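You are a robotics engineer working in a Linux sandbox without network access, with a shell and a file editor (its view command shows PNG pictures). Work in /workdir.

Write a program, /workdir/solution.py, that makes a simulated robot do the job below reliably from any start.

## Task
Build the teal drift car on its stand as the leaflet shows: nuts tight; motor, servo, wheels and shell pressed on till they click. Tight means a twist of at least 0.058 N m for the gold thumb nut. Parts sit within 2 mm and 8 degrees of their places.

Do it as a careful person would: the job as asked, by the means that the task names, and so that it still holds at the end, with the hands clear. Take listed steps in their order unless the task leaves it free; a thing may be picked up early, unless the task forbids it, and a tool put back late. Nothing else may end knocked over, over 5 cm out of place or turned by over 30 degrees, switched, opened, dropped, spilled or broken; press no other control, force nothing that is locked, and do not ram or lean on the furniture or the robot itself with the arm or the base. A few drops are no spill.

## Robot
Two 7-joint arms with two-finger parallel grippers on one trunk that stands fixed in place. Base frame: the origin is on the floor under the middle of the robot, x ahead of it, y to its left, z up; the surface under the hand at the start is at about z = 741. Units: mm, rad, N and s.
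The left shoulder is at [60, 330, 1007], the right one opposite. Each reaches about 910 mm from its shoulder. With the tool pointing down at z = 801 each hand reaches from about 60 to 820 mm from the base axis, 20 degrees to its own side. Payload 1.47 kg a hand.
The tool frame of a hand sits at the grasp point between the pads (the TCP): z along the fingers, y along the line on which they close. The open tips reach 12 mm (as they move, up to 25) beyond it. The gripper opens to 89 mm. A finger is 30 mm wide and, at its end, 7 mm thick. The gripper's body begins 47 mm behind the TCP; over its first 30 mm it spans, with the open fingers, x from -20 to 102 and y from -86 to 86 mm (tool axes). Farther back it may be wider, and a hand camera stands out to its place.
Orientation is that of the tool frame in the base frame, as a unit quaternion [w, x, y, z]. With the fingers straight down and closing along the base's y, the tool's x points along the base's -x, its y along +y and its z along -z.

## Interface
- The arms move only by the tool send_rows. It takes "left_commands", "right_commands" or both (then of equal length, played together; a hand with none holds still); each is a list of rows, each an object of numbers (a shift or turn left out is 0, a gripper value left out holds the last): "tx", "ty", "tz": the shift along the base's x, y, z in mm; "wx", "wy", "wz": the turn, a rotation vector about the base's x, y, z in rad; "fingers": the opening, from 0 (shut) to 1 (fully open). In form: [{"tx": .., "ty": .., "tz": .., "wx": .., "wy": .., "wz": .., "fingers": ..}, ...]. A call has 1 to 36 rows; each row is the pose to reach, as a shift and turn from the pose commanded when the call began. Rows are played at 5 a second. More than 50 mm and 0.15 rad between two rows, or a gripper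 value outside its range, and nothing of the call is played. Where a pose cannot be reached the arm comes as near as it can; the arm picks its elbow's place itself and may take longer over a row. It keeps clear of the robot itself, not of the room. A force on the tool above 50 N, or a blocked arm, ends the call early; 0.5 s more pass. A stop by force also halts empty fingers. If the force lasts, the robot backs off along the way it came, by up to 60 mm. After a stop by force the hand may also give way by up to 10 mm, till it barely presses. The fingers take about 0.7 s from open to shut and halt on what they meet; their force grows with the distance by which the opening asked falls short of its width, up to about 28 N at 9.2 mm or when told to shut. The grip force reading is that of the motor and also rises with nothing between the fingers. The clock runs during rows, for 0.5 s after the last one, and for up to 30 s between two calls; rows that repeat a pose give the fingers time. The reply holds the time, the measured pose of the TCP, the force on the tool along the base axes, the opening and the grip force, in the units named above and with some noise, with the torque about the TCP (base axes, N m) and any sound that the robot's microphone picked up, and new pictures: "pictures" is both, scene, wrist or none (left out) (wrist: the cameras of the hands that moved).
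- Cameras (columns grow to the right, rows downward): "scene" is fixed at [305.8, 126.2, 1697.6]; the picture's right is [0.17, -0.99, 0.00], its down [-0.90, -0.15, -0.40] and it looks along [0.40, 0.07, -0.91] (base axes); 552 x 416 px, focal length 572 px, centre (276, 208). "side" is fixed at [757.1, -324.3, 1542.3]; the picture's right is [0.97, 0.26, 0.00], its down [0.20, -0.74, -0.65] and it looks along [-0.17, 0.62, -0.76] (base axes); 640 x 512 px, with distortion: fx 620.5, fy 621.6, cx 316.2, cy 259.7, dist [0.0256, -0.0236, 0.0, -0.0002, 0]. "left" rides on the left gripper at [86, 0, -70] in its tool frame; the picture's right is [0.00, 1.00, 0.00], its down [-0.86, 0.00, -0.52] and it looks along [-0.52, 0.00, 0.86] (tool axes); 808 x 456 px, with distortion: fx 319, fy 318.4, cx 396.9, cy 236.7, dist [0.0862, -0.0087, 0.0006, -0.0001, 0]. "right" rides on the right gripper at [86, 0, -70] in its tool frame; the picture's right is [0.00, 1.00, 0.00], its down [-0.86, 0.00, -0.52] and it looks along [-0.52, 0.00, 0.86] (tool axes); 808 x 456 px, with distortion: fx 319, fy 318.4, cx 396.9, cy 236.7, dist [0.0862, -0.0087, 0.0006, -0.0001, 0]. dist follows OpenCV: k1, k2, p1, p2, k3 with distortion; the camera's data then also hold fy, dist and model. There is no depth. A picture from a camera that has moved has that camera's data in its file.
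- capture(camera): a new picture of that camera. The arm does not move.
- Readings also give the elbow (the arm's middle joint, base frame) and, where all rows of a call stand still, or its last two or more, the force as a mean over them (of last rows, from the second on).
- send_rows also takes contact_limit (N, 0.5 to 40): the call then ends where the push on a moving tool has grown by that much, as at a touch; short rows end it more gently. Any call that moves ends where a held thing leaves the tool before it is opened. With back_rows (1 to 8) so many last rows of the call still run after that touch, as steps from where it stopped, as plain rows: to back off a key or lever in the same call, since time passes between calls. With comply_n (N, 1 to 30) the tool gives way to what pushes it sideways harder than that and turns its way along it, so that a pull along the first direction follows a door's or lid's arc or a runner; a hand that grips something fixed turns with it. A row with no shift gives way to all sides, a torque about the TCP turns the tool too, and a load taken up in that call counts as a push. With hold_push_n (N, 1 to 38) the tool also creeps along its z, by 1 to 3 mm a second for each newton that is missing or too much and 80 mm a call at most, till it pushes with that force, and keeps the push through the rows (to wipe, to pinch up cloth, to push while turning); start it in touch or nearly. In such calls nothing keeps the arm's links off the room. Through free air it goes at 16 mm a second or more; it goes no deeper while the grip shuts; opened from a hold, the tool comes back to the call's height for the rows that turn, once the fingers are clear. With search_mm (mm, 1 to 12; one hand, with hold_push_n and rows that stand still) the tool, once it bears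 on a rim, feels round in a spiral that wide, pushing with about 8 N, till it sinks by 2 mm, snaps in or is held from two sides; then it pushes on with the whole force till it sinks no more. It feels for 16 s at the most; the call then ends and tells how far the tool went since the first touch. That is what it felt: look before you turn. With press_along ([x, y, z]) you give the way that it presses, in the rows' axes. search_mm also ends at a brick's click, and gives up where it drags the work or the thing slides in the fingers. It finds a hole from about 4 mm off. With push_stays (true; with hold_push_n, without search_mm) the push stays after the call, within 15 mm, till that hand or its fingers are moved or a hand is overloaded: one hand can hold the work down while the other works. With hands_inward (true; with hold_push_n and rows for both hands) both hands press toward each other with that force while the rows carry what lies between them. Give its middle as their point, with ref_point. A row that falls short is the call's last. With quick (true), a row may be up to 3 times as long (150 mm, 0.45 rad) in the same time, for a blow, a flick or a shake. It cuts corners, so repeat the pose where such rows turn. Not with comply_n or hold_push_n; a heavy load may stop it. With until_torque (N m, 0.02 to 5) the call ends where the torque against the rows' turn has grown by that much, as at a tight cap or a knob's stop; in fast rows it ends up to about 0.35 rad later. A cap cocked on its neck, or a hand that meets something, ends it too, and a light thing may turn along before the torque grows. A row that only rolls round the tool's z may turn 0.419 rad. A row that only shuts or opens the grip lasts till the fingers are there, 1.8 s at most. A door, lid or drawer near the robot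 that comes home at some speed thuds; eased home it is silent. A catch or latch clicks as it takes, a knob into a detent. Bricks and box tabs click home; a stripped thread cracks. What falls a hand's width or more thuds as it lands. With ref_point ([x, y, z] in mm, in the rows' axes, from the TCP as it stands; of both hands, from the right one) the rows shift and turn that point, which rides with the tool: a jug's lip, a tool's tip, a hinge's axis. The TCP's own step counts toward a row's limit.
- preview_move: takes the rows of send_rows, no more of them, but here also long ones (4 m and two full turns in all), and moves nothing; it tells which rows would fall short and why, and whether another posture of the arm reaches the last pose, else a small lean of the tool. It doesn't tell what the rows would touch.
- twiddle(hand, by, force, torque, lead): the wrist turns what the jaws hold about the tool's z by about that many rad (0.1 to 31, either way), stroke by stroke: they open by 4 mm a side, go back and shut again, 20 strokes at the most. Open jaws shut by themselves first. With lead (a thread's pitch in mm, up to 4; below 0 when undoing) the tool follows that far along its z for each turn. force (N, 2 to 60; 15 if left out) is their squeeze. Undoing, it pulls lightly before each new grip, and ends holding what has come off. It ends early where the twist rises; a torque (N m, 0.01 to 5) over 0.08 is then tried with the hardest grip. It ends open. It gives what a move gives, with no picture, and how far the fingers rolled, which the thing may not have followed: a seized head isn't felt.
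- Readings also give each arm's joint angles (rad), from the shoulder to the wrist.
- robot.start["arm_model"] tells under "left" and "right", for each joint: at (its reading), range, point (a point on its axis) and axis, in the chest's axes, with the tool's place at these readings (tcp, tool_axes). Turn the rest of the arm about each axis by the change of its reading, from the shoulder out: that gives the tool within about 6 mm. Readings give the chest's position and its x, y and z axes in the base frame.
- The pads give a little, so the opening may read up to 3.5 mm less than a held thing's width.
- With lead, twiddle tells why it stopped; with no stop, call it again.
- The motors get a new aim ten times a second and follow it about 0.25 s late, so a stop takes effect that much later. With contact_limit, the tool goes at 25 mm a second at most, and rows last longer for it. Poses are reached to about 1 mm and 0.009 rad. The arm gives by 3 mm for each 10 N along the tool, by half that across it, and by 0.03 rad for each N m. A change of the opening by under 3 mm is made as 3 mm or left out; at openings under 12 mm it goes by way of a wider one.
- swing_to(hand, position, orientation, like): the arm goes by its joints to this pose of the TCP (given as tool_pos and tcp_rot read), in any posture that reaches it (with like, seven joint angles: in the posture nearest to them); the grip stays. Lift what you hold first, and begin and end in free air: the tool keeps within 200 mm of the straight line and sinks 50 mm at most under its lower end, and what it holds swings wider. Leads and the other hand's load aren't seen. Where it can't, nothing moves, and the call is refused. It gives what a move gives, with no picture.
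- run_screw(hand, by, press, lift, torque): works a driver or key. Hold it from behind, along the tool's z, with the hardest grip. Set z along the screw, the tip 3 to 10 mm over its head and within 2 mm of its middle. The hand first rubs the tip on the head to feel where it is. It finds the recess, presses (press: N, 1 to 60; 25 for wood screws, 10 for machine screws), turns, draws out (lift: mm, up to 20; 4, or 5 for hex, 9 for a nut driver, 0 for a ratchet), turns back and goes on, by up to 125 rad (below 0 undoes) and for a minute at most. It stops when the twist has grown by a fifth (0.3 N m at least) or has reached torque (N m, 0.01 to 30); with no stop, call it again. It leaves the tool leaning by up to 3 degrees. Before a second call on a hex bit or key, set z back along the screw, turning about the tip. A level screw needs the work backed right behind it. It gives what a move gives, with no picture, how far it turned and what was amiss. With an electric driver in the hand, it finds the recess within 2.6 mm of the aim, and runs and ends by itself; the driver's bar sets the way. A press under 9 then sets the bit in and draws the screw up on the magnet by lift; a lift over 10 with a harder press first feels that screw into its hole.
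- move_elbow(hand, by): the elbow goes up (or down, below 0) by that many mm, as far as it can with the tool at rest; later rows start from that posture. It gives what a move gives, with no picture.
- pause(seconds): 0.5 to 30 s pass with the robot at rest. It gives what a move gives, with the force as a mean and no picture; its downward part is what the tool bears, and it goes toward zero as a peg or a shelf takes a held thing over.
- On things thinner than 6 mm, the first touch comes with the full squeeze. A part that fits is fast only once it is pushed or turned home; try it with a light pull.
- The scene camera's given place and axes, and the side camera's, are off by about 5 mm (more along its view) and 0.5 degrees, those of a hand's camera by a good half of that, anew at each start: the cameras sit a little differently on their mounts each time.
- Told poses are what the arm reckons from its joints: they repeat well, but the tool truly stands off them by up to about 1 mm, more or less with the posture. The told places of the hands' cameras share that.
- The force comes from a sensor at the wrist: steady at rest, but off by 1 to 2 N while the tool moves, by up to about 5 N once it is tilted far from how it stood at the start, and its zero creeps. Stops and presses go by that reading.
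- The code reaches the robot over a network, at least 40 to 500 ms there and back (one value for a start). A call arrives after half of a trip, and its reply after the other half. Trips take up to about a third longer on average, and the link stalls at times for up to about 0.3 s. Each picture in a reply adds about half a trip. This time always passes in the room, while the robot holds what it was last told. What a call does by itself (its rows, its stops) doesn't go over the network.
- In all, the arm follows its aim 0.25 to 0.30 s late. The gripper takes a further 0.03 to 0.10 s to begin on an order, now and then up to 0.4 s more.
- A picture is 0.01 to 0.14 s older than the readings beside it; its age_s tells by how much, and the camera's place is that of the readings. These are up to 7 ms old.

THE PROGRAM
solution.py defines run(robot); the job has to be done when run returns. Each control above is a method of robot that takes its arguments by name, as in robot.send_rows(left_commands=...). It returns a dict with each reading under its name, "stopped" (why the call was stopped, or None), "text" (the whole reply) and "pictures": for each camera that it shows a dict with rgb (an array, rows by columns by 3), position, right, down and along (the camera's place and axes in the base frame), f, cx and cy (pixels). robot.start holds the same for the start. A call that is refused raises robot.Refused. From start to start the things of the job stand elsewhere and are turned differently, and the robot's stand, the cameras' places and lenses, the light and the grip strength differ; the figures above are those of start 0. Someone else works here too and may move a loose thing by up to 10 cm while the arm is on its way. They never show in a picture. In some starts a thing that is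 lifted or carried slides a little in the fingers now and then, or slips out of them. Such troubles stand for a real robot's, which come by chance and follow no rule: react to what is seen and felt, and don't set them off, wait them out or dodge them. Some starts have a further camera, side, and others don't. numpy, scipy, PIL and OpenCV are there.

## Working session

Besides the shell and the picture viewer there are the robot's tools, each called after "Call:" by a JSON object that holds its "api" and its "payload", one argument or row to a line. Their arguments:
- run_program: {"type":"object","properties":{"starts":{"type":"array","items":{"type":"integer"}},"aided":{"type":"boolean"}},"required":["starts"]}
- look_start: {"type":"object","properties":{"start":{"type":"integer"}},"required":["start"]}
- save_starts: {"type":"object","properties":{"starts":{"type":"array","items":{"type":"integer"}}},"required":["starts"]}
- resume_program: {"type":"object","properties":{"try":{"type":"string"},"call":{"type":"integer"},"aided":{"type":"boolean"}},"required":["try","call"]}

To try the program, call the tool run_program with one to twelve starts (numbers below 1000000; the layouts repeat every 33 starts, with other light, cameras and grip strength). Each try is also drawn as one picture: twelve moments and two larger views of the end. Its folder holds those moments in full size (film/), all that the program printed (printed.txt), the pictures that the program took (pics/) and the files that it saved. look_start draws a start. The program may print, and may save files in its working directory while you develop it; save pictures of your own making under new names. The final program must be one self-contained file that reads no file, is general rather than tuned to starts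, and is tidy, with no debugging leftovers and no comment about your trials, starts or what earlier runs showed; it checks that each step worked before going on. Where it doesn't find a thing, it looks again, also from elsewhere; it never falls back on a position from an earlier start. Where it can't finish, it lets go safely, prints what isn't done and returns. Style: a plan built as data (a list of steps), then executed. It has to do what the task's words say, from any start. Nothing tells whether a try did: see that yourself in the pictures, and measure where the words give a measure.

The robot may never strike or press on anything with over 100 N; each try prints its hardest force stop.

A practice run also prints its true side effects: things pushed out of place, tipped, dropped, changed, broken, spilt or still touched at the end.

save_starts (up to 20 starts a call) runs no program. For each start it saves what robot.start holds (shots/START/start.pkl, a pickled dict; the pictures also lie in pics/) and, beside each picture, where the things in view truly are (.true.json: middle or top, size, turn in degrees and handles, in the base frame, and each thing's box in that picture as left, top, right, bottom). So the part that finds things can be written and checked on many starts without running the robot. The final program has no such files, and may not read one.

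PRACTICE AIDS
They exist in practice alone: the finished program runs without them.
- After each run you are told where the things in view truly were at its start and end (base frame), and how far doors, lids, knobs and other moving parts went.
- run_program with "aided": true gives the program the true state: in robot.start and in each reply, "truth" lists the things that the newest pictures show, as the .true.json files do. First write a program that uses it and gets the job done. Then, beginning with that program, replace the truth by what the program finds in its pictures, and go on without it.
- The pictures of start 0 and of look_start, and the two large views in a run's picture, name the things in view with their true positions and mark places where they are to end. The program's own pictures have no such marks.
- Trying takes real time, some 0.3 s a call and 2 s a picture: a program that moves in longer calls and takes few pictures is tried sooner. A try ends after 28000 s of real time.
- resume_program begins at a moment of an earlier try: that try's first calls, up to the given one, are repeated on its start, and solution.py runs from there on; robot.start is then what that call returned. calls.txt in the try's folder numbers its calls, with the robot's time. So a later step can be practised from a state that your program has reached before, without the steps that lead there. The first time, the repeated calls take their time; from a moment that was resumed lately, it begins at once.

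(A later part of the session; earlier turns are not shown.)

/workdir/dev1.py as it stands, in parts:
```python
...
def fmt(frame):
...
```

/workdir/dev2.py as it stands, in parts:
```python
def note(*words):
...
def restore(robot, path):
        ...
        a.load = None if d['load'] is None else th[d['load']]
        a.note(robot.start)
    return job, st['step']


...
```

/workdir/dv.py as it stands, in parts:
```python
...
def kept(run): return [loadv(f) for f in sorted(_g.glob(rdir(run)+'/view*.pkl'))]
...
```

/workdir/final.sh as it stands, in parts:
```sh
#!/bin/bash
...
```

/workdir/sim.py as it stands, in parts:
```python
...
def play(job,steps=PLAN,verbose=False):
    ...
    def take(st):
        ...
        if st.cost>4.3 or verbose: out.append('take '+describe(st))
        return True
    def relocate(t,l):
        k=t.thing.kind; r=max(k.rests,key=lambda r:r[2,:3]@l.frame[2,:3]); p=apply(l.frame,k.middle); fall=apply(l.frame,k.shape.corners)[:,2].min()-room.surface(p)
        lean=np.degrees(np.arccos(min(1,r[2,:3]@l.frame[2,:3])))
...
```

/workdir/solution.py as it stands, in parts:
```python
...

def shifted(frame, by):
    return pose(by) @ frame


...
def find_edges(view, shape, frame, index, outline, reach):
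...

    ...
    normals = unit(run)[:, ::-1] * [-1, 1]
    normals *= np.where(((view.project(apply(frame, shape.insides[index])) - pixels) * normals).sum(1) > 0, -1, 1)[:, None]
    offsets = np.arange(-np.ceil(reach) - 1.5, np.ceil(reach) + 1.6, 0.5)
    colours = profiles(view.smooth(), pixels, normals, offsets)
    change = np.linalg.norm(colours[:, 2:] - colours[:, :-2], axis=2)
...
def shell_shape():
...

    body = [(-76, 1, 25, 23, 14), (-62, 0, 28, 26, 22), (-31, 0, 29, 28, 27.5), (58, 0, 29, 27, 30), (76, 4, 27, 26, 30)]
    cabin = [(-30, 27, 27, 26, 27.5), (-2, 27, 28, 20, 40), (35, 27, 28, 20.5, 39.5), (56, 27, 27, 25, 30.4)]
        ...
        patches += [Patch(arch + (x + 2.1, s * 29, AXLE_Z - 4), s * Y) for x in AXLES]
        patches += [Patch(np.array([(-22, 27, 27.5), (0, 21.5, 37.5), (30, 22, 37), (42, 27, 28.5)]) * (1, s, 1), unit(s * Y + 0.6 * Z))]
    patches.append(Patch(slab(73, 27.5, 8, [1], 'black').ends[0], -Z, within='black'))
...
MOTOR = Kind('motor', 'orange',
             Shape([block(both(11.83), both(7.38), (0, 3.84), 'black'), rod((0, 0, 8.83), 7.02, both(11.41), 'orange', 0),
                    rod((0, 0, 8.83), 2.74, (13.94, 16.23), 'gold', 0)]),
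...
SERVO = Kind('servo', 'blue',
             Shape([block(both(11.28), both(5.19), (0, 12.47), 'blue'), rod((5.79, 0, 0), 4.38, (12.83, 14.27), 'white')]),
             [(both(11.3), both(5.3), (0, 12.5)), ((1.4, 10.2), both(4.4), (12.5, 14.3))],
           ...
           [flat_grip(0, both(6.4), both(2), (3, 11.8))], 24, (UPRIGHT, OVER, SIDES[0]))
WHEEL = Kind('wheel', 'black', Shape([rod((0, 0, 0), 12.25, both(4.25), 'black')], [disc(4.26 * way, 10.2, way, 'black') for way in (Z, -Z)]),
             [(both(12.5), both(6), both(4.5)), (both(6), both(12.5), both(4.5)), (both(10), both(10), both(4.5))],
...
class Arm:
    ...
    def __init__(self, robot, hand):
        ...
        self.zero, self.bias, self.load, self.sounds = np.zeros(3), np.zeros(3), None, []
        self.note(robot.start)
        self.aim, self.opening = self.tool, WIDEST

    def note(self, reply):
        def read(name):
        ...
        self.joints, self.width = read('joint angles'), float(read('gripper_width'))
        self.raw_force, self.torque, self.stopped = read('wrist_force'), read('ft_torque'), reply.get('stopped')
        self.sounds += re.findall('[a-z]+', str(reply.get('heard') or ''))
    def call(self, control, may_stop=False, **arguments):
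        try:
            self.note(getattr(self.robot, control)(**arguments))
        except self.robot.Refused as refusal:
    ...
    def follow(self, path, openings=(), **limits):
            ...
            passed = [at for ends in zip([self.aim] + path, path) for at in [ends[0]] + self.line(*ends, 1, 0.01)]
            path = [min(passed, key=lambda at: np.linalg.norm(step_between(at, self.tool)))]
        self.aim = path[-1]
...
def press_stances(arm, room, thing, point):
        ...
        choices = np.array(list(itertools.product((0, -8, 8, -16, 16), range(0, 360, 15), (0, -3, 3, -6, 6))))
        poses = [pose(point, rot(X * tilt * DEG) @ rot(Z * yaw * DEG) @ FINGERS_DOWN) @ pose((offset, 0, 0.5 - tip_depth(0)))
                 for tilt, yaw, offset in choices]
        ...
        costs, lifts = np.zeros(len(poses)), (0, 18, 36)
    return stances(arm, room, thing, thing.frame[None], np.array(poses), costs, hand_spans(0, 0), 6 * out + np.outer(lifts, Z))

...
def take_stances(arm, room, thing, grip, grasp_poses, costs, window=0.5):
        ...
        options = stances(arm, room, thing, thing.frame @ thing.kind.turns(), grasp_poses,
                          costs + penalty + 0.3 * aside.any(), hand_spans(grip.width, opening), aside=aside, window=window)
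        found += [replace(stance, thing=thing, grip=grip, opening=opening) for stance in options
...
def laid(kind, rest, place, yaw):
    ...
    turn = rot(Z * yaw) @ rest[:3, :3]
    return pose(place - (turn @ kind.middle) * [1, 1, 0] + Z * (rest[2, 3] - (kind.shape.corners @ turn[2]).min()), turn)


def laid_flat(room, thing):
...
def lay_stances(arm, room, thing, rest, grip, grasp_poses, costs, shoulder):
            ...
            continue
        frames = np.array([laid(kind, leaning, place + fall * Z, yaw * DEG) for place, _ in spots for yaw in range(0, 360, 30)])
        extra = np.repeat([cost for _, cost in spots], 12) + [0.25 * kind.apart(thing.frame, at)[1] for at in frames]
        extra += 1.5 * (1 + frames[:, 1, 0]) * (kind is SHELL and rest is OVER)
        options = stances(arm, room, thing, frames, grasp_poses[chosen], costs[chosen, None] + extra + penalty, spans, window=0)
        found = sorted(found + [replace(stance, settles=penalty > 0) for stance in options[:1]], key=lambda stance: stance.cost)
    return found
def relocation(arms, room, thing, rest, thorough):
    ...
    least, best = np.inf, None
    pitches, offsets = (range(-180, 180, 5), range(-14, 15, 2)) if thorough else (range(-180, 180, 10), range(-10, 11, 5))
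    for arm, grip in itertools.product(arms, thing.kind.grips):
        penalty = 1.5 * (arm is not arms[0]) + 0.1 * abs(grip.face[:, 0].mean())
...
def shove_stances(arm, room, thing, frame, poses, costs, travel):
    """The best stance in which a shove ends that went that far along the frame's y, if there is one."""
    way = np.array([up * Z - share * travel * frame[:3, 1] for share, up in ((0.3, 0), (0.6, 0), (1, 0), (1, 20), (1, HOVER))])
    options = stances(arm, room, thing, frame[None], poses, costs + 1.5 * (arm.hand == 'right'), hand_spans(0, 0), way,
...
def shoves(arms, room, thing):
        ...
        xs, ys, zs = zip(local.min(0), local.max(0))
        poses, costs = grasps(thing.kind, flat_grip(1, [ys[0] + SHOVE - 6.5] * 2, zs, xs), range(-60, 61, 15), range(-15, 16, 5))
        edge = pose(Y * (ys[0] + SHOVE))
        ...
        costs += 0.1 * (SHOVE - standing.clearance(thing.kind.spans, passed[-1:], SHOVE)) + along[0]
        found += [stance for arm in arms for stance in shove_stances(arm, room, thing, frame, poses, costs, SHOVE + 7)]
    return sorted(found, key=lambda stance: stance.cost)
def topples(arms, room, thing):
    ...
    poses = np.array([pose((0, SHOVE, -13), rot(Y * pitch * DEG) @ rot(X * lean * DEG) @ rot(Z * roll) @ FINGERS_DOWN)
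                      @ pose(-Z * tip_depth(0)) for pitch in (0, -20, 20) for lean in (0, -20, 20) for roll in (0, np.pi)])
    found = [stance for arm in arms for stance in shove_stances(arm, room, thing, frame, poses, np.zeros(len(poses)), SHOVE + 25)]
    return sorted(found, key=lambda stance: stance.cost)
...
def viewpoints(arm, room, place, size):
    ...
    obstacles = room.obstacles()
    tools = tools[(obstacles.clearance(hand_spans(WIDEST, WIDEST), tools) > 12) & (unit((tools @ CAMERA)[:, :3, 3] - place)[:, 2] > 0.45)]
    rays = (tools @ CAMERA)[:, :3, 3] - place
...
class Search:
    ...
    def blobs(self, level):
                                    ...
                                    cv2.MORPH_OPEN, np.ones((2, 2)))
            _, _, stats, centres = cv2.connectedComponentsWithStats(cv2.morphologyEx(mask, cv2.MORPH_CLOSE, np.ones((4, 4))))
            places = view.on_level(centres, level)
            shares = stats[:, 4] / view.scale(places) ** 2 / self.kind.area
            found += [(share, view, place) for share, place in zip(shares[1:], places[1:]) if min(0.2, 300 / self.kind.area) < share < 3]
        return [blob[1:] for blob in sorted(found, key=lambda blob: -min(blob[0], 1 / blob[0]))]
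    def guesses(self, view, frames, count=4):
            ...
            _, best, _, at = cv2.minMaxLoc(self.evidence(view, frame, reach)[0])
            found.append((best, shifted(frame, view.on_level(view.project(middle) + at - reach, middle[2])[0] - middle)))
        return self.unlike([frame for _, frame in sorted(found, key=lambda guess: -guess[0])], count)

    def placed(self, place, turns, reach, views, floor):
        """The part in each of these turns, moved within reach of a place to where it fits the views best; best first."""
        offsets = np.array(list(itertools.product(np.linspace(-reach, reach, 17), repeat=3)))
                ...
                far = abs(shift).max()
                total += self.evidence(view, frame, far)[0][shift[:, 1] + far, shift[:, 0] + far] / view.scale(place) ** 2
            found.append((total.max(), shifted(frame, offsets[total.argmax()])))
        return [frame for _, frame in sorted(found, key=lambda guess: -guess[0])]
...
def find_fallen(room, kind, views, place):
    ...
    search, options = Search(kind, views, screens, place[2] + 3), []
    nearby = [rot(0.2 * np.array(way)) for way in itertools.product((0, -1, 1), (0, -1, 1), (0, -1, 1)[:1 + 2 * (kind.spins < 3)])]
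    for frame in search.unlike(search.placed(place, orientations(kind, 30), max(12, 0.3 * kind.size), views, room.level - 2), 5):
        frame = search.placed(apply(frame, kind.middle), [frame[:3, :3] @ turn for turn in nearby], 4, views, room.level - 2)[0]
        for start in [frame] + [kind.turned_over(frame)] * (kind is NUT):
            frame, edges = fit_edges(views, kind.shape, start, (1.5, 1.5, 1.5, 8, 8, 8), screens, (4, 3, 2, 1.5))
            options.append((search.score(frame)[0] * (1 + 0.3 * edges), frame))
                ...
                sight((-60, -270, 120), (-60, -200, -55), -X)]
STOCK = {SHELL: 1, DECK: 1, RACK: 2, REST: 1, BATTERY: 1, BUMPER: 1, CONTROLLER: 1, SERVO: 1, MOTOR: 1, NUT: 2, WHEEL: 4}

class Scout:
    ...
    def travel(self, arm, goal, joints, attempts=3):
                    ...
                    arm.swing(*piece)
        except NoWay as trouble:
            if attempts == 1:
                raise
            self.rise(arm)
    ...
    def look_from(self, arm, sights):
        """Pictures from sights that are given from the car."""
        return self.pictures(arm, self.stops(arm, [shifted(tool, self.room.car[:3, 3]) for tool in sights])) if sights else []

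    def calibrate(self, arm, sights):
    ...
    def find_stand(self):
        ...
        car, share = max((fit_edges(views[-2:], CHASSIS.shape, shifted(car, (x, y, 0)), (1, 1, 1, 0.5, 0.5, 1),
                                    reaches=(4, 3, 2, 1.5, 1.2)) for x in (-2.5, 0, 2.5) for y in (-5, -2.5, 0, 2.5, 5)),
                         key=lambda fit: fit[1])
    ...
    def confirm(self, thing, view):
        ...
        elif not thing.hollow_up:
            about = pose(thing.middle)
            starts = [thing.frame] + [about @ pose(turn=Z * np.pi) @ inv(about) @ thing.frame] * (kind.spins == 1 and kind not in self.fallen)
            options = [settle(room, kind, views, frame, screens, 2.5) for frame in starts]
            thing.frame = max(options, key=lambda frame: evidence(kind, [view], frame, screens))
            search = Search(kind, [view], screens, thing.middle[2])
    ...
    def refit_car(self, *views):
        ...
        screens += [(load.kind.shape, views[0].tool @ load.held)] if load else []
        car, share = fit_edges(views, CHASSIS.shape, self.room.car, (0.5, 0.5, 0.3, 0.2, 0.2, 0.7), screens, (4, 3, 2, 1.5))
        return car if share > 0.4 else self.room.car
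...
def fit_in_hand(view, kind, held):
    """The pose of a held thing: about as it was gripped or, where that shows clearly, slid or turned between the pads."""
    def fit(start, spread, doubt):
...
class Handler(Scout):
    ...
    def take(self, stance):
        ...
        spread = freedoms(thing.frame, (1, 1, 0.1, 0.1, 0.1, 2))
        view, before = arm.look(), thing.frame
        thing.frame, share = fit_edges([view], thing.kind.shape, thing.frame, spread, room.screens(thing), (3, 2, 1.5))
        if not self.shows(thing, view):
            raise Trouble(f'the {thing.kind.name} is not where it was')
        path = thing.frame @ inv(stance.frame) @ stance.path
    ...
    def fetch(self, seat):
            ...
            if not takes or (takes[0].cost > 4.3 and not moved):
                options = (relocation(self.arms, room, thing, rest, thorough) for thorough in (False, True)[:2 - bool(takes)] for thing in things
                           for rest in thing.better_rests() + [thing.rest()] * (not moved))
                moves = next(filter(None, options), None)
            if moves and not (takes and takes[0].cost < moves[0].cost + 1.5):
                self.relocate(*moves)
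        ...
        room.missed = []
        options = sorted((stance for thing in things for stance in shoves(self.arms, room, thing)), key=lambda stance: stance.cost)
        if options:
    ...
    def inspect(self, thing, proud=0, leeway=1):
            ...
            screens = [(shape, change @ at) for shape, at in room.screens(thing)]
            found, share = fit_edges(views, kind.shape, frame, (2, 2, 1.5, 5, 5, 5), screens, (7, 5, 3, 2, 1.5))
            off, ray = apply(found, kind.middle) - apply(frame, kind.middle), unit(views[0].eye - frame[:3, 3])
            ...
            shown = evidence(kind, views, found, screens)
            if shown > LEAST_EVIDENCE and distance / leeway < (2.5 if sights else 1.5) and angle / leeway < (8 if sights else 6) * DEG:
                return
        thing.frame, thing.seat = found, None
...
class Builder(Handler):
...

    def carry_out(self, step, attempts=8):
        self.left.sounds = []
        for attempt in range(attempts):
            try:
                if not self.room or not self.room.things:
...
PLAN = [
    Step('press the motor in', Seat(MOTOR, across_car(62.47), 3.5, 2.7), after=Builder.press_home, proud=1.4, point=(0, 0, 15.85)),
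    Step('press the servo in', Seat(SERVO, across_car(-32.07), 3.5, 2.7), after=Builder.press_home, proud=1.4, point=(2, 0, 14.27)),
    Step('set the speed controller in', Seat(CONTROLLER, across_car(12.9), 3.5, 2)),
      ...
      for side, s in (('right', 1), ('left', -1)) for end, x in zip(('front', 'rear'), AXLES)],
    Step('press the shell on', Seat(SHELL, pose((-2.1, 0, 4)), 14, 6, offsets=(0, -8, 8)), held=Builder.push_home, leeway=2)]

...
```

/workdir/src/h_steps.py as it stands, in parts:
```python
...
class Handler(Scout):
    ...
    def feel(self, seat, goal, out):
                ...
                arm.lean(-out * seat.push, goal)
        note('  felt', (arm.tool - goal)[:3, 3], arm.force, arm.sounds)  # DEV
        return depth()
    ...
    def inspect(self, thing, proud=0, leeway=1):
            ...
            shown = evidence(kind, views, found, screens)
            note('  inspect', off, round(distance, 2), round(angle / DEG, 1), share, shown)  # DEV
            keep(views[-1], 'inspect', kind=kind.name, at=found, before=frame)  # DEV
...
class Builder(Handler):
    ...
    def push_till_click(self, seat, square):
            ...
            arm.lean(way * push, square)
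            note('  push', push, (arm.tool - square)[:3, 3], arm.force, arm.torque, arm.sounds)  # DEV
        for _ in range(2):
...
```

```bash
cd /workdir && cp solution.py /tmp/before.py && python - <<'EOF'
import re
def wrap(f, line_start, *breaks):
    """break the line that starts with line_start before each of the given snippets, aligning with the open bracket"""
    import glob
    p=glob.glob(f'src/{f}_*.py')[0]; L=open(p).read().split('\n')
    k=[i for i,l in enumerate(L) if l.strip().startswith(line_start) and len(l)>120]; assert len(k)==1,(line_start,k)
    k=k[0]
    for b in breaks:
        l=L[k]; at=l.rindex(b)
        text='\n'.join(L[:k])+'\n'+l[:at]
        # find innermost open bracket
        depth=0; i=len(text)-1
        while True:
            c=text[i]
            if c in ')]}': depth+=1
            elif c in '([{':
                if depth==0: break
                depth-=1
            i-=1
        col=i-text.rfind('\n',0,i)
        L[k:k+1]=[l[:at].rstrip(),' '*col+l[at:]]; k+=1
    open(p,'w').write('\n'.join(L))
wrap('b','normals *= np.where','-1, 1)[:, None]')
wrap('d','body = [','(58, 0')
wrap('d','patches += [Patch(np.array([(-22','unit(s * Y')
wrap('d','Shape([block(both(11.83)','rod((0, 0, 8.83), 7.02')
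wrap('d','Shape([block(both(11.28)','rod((5.79')
wrap('d','WHEEL = Kind','[disc(4.26')
wrap('f','poses = [pose(point, rot(X','@ pose((offset')
wrap('f','return stances(arm, room, thing, thing.frame[None]','6 * out +')
wrap('f','costs + penalty + 0.3','aside=aside')
wrap('f','return pose(place - (turn','turn)')
wrap('f','frames = np.array([laid(kind, leaning','for place, _ in')
wrap('f','options = stances(arm, room, thing, frames, grasp_poses[chosen]','spans, window')
wrap('f','found = sorted(found + [replace','key=lambda')
wrap('f','way = np.array([up * Z','for share, up')
wrap('f','poses, costs = grasps(thing.kind, flat_grip','range(-60')
wrap('f','@ pose(-Z * tip_depth(0)) for','for pitch in')
wrap('f','found = [stance for arm in arms for stance in shove_stances(arm, room, thing, frame, poses, np','for stance in shove_stances')
wrap('f','tools = tools[(obstacles','& (unit')
wrap('g','found += [(share, view, place)','if min(0.2')
wrap('g','found.append((best, shifted','shifted(frame')
wrap('h','STOCK = {','NUT: 2')
wrap('h','reaches=(4, 3, 2, 1.5, 1.2))','for x in (-2.5')
wrap('h','car, share = fit_edges(views, CHASSIS.shape, self.room.car','(4, 3, 2, 1.5)')
wrap('h','options = sorted((stance for thing in things','key=lambda')
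wrap('h',"Step('press the motor in'",'after=')
wrap('h',"Step('press the servo in'",'after=')
wrap('h',"Step('press the shell on'",'held=')
EOF
./final.sh; python - <<'EOF'
import ast
print(ast.dump(ast.parse(open('/tmp/before.py').read()))==ast.dump(ast.parse(open('/workdir/solution.py').read())))
EOF
python - <<'EOF'
from ed import *
sub('b','''    normals *= np.where(((view.project(apply(frame, shape.insides[index])) - pixels) * normals).sum(1) > 0,
                        -1, 1)[:, None]
''','''    inward = view.project(apply(frame, shape.insides[index])) - pixels
    normals *= np.where((inward * normals).sum(1) > 0, -1, 1)[:, None]
''')
sub('f','''    return pose(place - (turn @ kind.middle) * [1, 1, 0] + Z * (rest[2, 3] - (kind.shape.corners @ turn[2]).min()),
                turn)
''','''    height = rest[2, 3] - (kind.shape.corners @ turn[2]).min()
    return pose(place - (turn @ kind.middle) * [1, 1, 0] + Z * height, turn)
''')
sub('f','''    pitches, offsets = (range(-180, 180, 5), range(-14, 15, 2)) if thorough else (range(-180, 180, 10), range(-10, 11, 5))
''','''    pitches, offsets = range(-180, 180, 5 if thorough else 10), range(-14, 15, 2) if thorough else range(-10, 11, 5)
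''')
sub('g','''            _, _, stats, centres = cv2.connectedComponentsWithStats(cv2.morphologyEx(mask, cv2.MORPH_CLOSE, np.ones((4, 4))))
''','''            mask = cv2.morphologyEx(mask, cv2.MORPH_CLOSE, np.ones((4, 4)))
            _, _, stats, centres = cv2.connectedComponentsWithStats(mask)
''')
sub('g','''            found.append((best,
                          shifted(frame, view.on_level(view.project(middle) + at - reach, middle[2])[0] - middle)))
''','''            place = view.on_level(view.project(middle) + at - reach, middle[2])[0]
            found.append((best, shifted(frame, place - middle)))
''')
sub('g','''"""The part in each of these turns, moved within reach of a place to where it fits the views best; best first."""''',
 '''"""The part in each of these turns, moved within reach of a place to where it fits the views; best first."""''')
sub('g','''                total += self.evidence(view, frame, far)[0][shift[:, 1] + far, shift[:, 0] + far] / view.scale(place) ** 2
''','''                pixels = self.evidence(view, frame, far)[0][shift[:, 1] + far, shift[:, 0] + far]
                total += pixels / view.scale(place) ** 2
''')
sub('g','''    nearby = [rot(0.2 * np.array(way)) for way in itertools.product((0, -1, 1), (0, -1, 1), (0, -1, 1)[:1 + 2 * (kind.spins < 3)])]
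    for frame in search.unlike(search.placed(place, orientations(kind, 30), max(12, 0.3 * kind.size), views, room.level - 2), 5):
        frame = search.placed(apply(frame, kind.middle), [frame[:3, :3] @ turn for turn in nearby], 4, views, room.level - 2)[0]
''','''    steps, floor = (0, -0.2, 0.2), room.level - 2
    nearby = np.array([rot(way) for way in itertools.product(steps, steps, steps if kind.spins < 3 else (0,))])
    for frame in search.unlike(search.placed(place, orientations(kind, 30), max(12, 0.3 * kind.size), views, floor), 5):
        frame = search.placed(apply(frame, kind.middle), frame[:3, :3] @ nearby, 4, views, floor)[0]
''')
sub('h','''        return self.pictures(arm, self.stops(arm, [shifted(tool, self.room.car[:3, 3]) for tool in sights])) if sights else []
''','''        tools = [shifted(tool, self.room.car[:3, 3]) for tool in sights]
        return self.pictures(arm, self.stops(arm, tools)) if tools else []
''')
sub('h','''            about = pose(thing.middle)
            starts = [thing.frame] + [about @ pose(turn=Z * np.pi) @ inv(about) @ thing.frame] * (kind.spins == 1 and kind not in self.fallen)
            options = [settle(room, kind, views, frame, screens, 2.5) for frame in starts]
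''','''            about, starts = pose(thing.middle), [thing.frame]
            if kind.spins == 1 and kind not in self.fallen:
                starts.append(about @ pose(turn=Z * np.pi) @ inv(about) @ thing.frame)
            options = [settle(room, kind, views, frame, screens, 2.5) for frame in starts]
''')
sub('h','''"""The pose of a held thing: about as it was gripped or, where that shows clearly, slid or turned between the pads."""''',
 '''"""The pose of a held thing: about as it was gripped or, where that shows clearly, slid or turned in the pads."""''')
sub('h','''                options = (relocation(self.arms, room, thing, rest, thorough) for thorough in (False, True)[:2 - bool(takes)] for thing in things
                           for rest in thing.better_rests() + [thing.rest()] * (not moved))
''','''                options = (relocation(self.arms, room, thing, rest, thorough)
                           for thorough in ((False,) if takes else (False, True)) for thing in things
                           for rest in thing.better_rests() + [thing.rest()] * (not moved))
''')
sub('h','''            if shown > LEAST_EVIDENCE and distance / leeway < (2.5 if sights else 1.5) and angle / leeway < (8 if sights else 6) * DEG:
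''','''            most_distance, most_angle = leeway * np.array((2.5, 8 * DEG) if sights else (1.5, 6 * DEG))
            if shown > LEAST_EVIDENCE and distance < most_distance and angle < most_angle:
''')
sub('h','''        except NoWay as trouble:
            note('  NOWAY', trouble, arm.joints, joints)  # DEV
''','''        except NoWay:
            note('  NOWAY', sys.exc_info()[1], arm.joints, joints)  # DEV
''')
sub('h','''        view, before = arm.look(), thing.frame
        thing.frame, share = fit_edges([view], thing.kind.shape, thing.frame, spread, room.screens(thing), (3, 2, 1.5))
        note('  near', step_between(before, thing.frame), share)  # DEV
''','''        view = arm.look()
        before = thing.frame  # DEV
        thing.frame, _ = fit_edges([view], thing.kind.shape, thing.frame, spread, room.screens(thing), (3, 2, 1.5))
        note('  near', step_between(before, thing.frame), _)  # DEV
''')
sub('h','''            found, share = fit_edges(views, kind.shape, frame, (2, 2, 1.5, 5, 5, 5)''','''            found, _ = fit_edges(views, kind.shape, frame, (2, 2, 1.5, 5, 5, 5)''')
sub('h','''round(angle / DEG, 1), share, shown)''','''round(angle / DEG, 1), _, shown)''')
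sub('h','''arm.force, arm.torque, arm.sounds)''','''arm.force, arm.sounds)''')
sub('e','''        self.raw_force, self.torque, self.stopped = read('wrist_force'), read('ft_torque'), reply.get('stopped')''','''        self.raw_force, self.stopped = read('wrist_force'), reply.get('stopped')''')
sub('e','''        self.note(robot.start)''','''        self.take_readings(robot.start)''')
sub('e','''    def note(self, reply):''','''    def take_readings(self, reply):''')
sub('e','''            self.note(getattr(''','''            self.take_readings(getattr(''')
EOF
sed -i 's/a\.note(robot\.start)/a.take_readings(robot.start)/' dev2.py; grep -n "\.note(" *.py | grep -v solution.py; ./final.sh; awk 'length>120 {print FNR": "$0}' solution.py; diff /tmp/before.py solution.py | grep '^>' | cut -c1-130 | head -120
```

```text
True
>     inward = view.project(apply(frame, shape.insides[index])) - pixels
>     normals *= np.where((inward * normals).sum(1) > 0, -1, 1)[:, None]
>     body = [(-76, 1, 25, 23, 14), (-62, 0, 28, 26, 22), (-31, 0, 29, 28, 27.5),
>             (58, 0, 29, 27, 30), (76, 4, 27, 26, 30)]
>         patches += [Patch(np.array([(-22, 27, 27.5), (0, 21.5, 37.5), (30, 22, 37), (42, 27, 28.5)]) * (1, s, 1),
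>                           unit(s * Y + 0.6 * Z))]
>              Shape([block(both(11.83), both(7.38), (0, 3.84), 'black'),
>                     rod((0, 0, 8.83), 7.02, both(11.41), 'orange', 0),
>              Shape([block(both(11.28), both(5.19), (0, 12.47), 'blue'),
>                     rod((5.79, 0, 0), 4.38, (12.83, 14.27), 'white')]),
> WHEEL = Kind('wheel', 'black', Shape([rod((0, 0, 0), 12.25, both(4.25), 'black')],
>                                      [disc(4.26 * way, 10.2, way, 'black') for way in (Z, -Z)]),
>         self.take_readings(robot.start)
>     def take_readings(self, reply):
>         self.raw_force, self.stopped = read('wrist_force'), reply.get('stopped')
>             self.take_readings(getattr(self.robot, control)(**arguments))
>         poses = [pose(point, rot(X * tilt * DEG) @ rot(Z * yaw * DEG) @ FINGERS_DOWN)
>                  @ pose((offset, 0, 0.5 - tip_depth(0)))
>     return stances(arm, room, thing, thing.frame[None], np.array(poses), costs, hand_spans(0, 0),
>                    6 * out + np.outer(lifts, Z))
>                           costs + penalty + 0.3 * aside.any(), hand_spans(grip.width, opening),
>                           aside=aside, window=window)
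>     height = rest[2, 3] - (kind.shape.corners @ turn[2]).min()
>     return pose(place - (turn @ kind.middle) * [1, 1, 0] + Z * height, turn)
>         frames = np.array([laid(kind, leaning, place + fall * Z, yaw * DEG)
>                            for place, _ in spots for yaw in range(0, 360, 30)])
>         options = stances(arm, room, thing, frames, grasp_poses[chosen], costs[chosen, None] + extra + penalty,
>                           spans, window=0)
>         found = sorted(found + [replace(stance, settles=penalty > 0) for stance in options[:1]],
>                        key=lambda stance: stance.cost)
>     pitches, offsets = range(-180, 180, 5 if thorough else 10), range(-14, 15, 2) if thorough else range(-10, 11, 5)
>     way = np.array([up * Z - share * travel * frame[:3, 1]
>                     for share, up in ((0.3, 0), (0.6, 0), (1, 0), (1, 20), (1, HOVER))])
>         poses, costs = grasps(thing.kind, flat_grip(1, [ys[0] + SHOVE - 6.5] * 2, zs, xs),
>                               range(-60, 61, 15), range(-15, 16, 5))
>                       @ pose(-Z * tip_depth(0))
>                       for pitch in (0, -20, 20) for lean in (0, -20, 20) for roll in (0, np.pi)])
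>     found = [stance for arm in arms
>              for stance in shove_stances(arm, room, thing, frame, poses, np.zeros(len(poses)), SHOVE + 25)]
>     tools = tools[(obstacles.clearance(hand_spans(WIDEST, WIDEST), tools) > 12)
>                   & (unit((tools @ CAMERA)[:, :3, 3] - place)[:, 2] > 0.45)]
>             mask = cv2.morphologyEx(mask, cv2.MORPH_CLOSE, np.ones((4, 4)))
>             _, _, stats, centres = cv2.connectedComponentsWithStats(mask)
>             found += [(share, view, place) for share, place in zip(shares[1:], places[1:])
>                       if min(0.2, 300 / self.kind.area) < share < 3]
>             place = view.on_level(view.project(middle) + at - reach, middle[2])[0]
>             found.append((best, shifted(frame, place - middle)))
>         """The part in each of these turns, moved within reach of a place to where it fits the views; best first."""
>                 pixels = self.evidence(view, frame, far)[0][shift[:, 1] + far, shift[:, 0] + far]
>                 total += pixels / view.scale(place) ** 2
>     steps, floor = (0, -0.2, 0.2), room.level - 2
>     nearby = np.array([rot(way) for way in itertools.product(steps, steps, steps if kind.spins < 3 else (0,))])
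>     for frame in search.unlike(search.placed(place, orientations(kind, 30), max(12, 0.3 * kind.size), views, floor), 5):
>         frame = search.placed(apply(frame, kind.middle), frame[:3, :3] @ nearby, 4, views, floor)[0]
> STOCK = {SHELL: 1, DECK: 1, RACK: 2, REST: 1, BATTERY: 1, BUMPER: 1, CONTROLLER: 1, SERVO: 1, MOTOR: 1,
>          NUT: 2, WHEEL: 4}
>         except NoWay:
>         tools = [shifted(tool, self.room.car[:3, 3]) for tool in sights]
>         return self.pictures(arm, self.stops(arm, tools)) if tools else []
>                                     reaches=(4, 3, 2, 1.5, 1.2))
>                           for x in (-2.5, 0, 2.5) for y in (-5, -2.5, 0, 2.5, 5)),
>             about, starts = pose(thing.middle), [thing.frame]
>             if kind.spins == 1 and kind not in self.fallen:
>                 starts.append(about @ pose(turn=Z * np.pi) @ inv(about) @ thing.frame)
>         car, share = fit_edges(views, CHASSIS.shape, self.room.car, (0.5, 0.5, 0.3, 0.2, 0.2, 0.7), screens,
>                                (4, 3, 2, 1.5))
>     """The pose of a held thing: about as it was gripped or, where that shows clearly, slid or turned in the pads."""
>         view = arm.look()
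>         thing.frame, _ = fit_edges([view], thing.kind.shape, thing.frame, spread, room.screens(thing), (3, 2, 1.5))
>                 options = (relocation(self.arms, room, thing, rest, thorough)
>                            for thorough in ((False,) if takes else (False, True)) for thing in things
>         options = sorted((stance for thing in things for stance in shoves(self.arms, room, thing)),
>                          key=lambda stance: stance.cost)
>             found, _ = fit_edges(views, kind.shape, frame, (2, 2, 1.5, 5, 5, 5), screens, (7, 5, 3, 2, 1.5))
>             most_distance, most_angle = leeway * np.array((2.5, 8 * DEG) if sights else (1.5, 6 * DEG))
>             if shown > LEAST_EVIDENCE and distance < most_distance and angle < most_angle:
>     Step('press the motor in', Seat(MOTOR, across_car(62.47), 3.5, 2.7),
>          after=Builder.press_home, proud=1.4, point=(0, 0, 15.85)),
>     Step('press the servo in', Seat(SERVO, across_car(-32.07), 3.5, 2.7),
>          after=Builder.press_home, proud=1.4, point=(2, 0, 14.27)),
>     Step('press the shell on', Seat(SHELL, pose((-2.1, 0, 4)), 14, 6, offsets=(0, -8, 8)),
>          held=Builder.push_home, leeway=2)]
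```

```bash
cd /workdir && python - <<'EOF'
from ed import *
sub('h','''    def carry_out(self, step, attempts=8):
        self.left.sounds = []
''','''    def carry_out(self, step, attempts=8):
        """Does a step and returns whether it worked. After trouble, or a fit that came to nothing, it starts anew."""
        self.left.sounds = []
''')
sub('h','''                return True
            except Trouble as trouble:
''','''                return True
            except (Trouble, ValueError, cv2.error) as trouble:
''')
EOF
./final.sh; awk 'length>120 {print FNR": "$0}' solution.py; grep -n -i "trial\|start [0-9]\|earlier\|debug\|open(\|pickle\|truth" solution.py; grep -n "#" solution.py | grep -v "# ------" ; python - <<'EOF'
exec(open('off.py').read())
# the reworded search for fallen parts still gives the same answer
job,_=offline('/workdir/runs/032_start190/state_0489_step12.pkl'); room=job.room; room.things.remove(room.loose(SHELL)[0])
K=kept('/workdir/runs/039_start190'); V=[fingered(v) for v in K if v.tag=='round'][:4]
t0=time.time(); th,sh=find_fallen(room,SHELL,V,V[0].place); print(fmt(th.frame),sh,time.time()-t0)
EOF
python sim.py 13 25 | cut -c1-400; python -c "import solution; print(len(solution.PLAN))"
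```

```text
216:PAINTS = {  # hue in degrees and how far it may stray, the least saturation, the least brightness beside the mat's
913:PINCH = 2  # how far the finger tips aim into the mat to pinch up something thin
1434:TELLING = 5  # how much more a small piece of another colour counts: it tells which way round a part lies
[375.3  -37.19 779.53] [-115.7   -30.32    9.91] 0.6004808275676694 43.63625144958496
start 13 [655. 125.] | shell [ 710. -125.] reloc r1.5(ax1 o-0 d13.0 t0) -> [ 550. -105.] 1.9 3s [25s]
start 25 [706. 225.] | PRESS motor 3.2 tilt 8 | servo [625. 232.] reloc l2.9(ax0 o10 d0.0 t10) -> [565. 160.] 3.6 3s | speed [682. 163.] reloc l2.7(ax0 o5 d0.0 t10) -> [565. 160.] 3.4 4s | batte [763. 296.] reloc l1.7(ax1 o-0 d2.0 t0) -> [565. 145.] 2.4 1s | shell [780. -46.] reloc r3.4(ax1 o-0 d7.0 t20) -> [475. -35.] 5.5 5s [30s]
13
```

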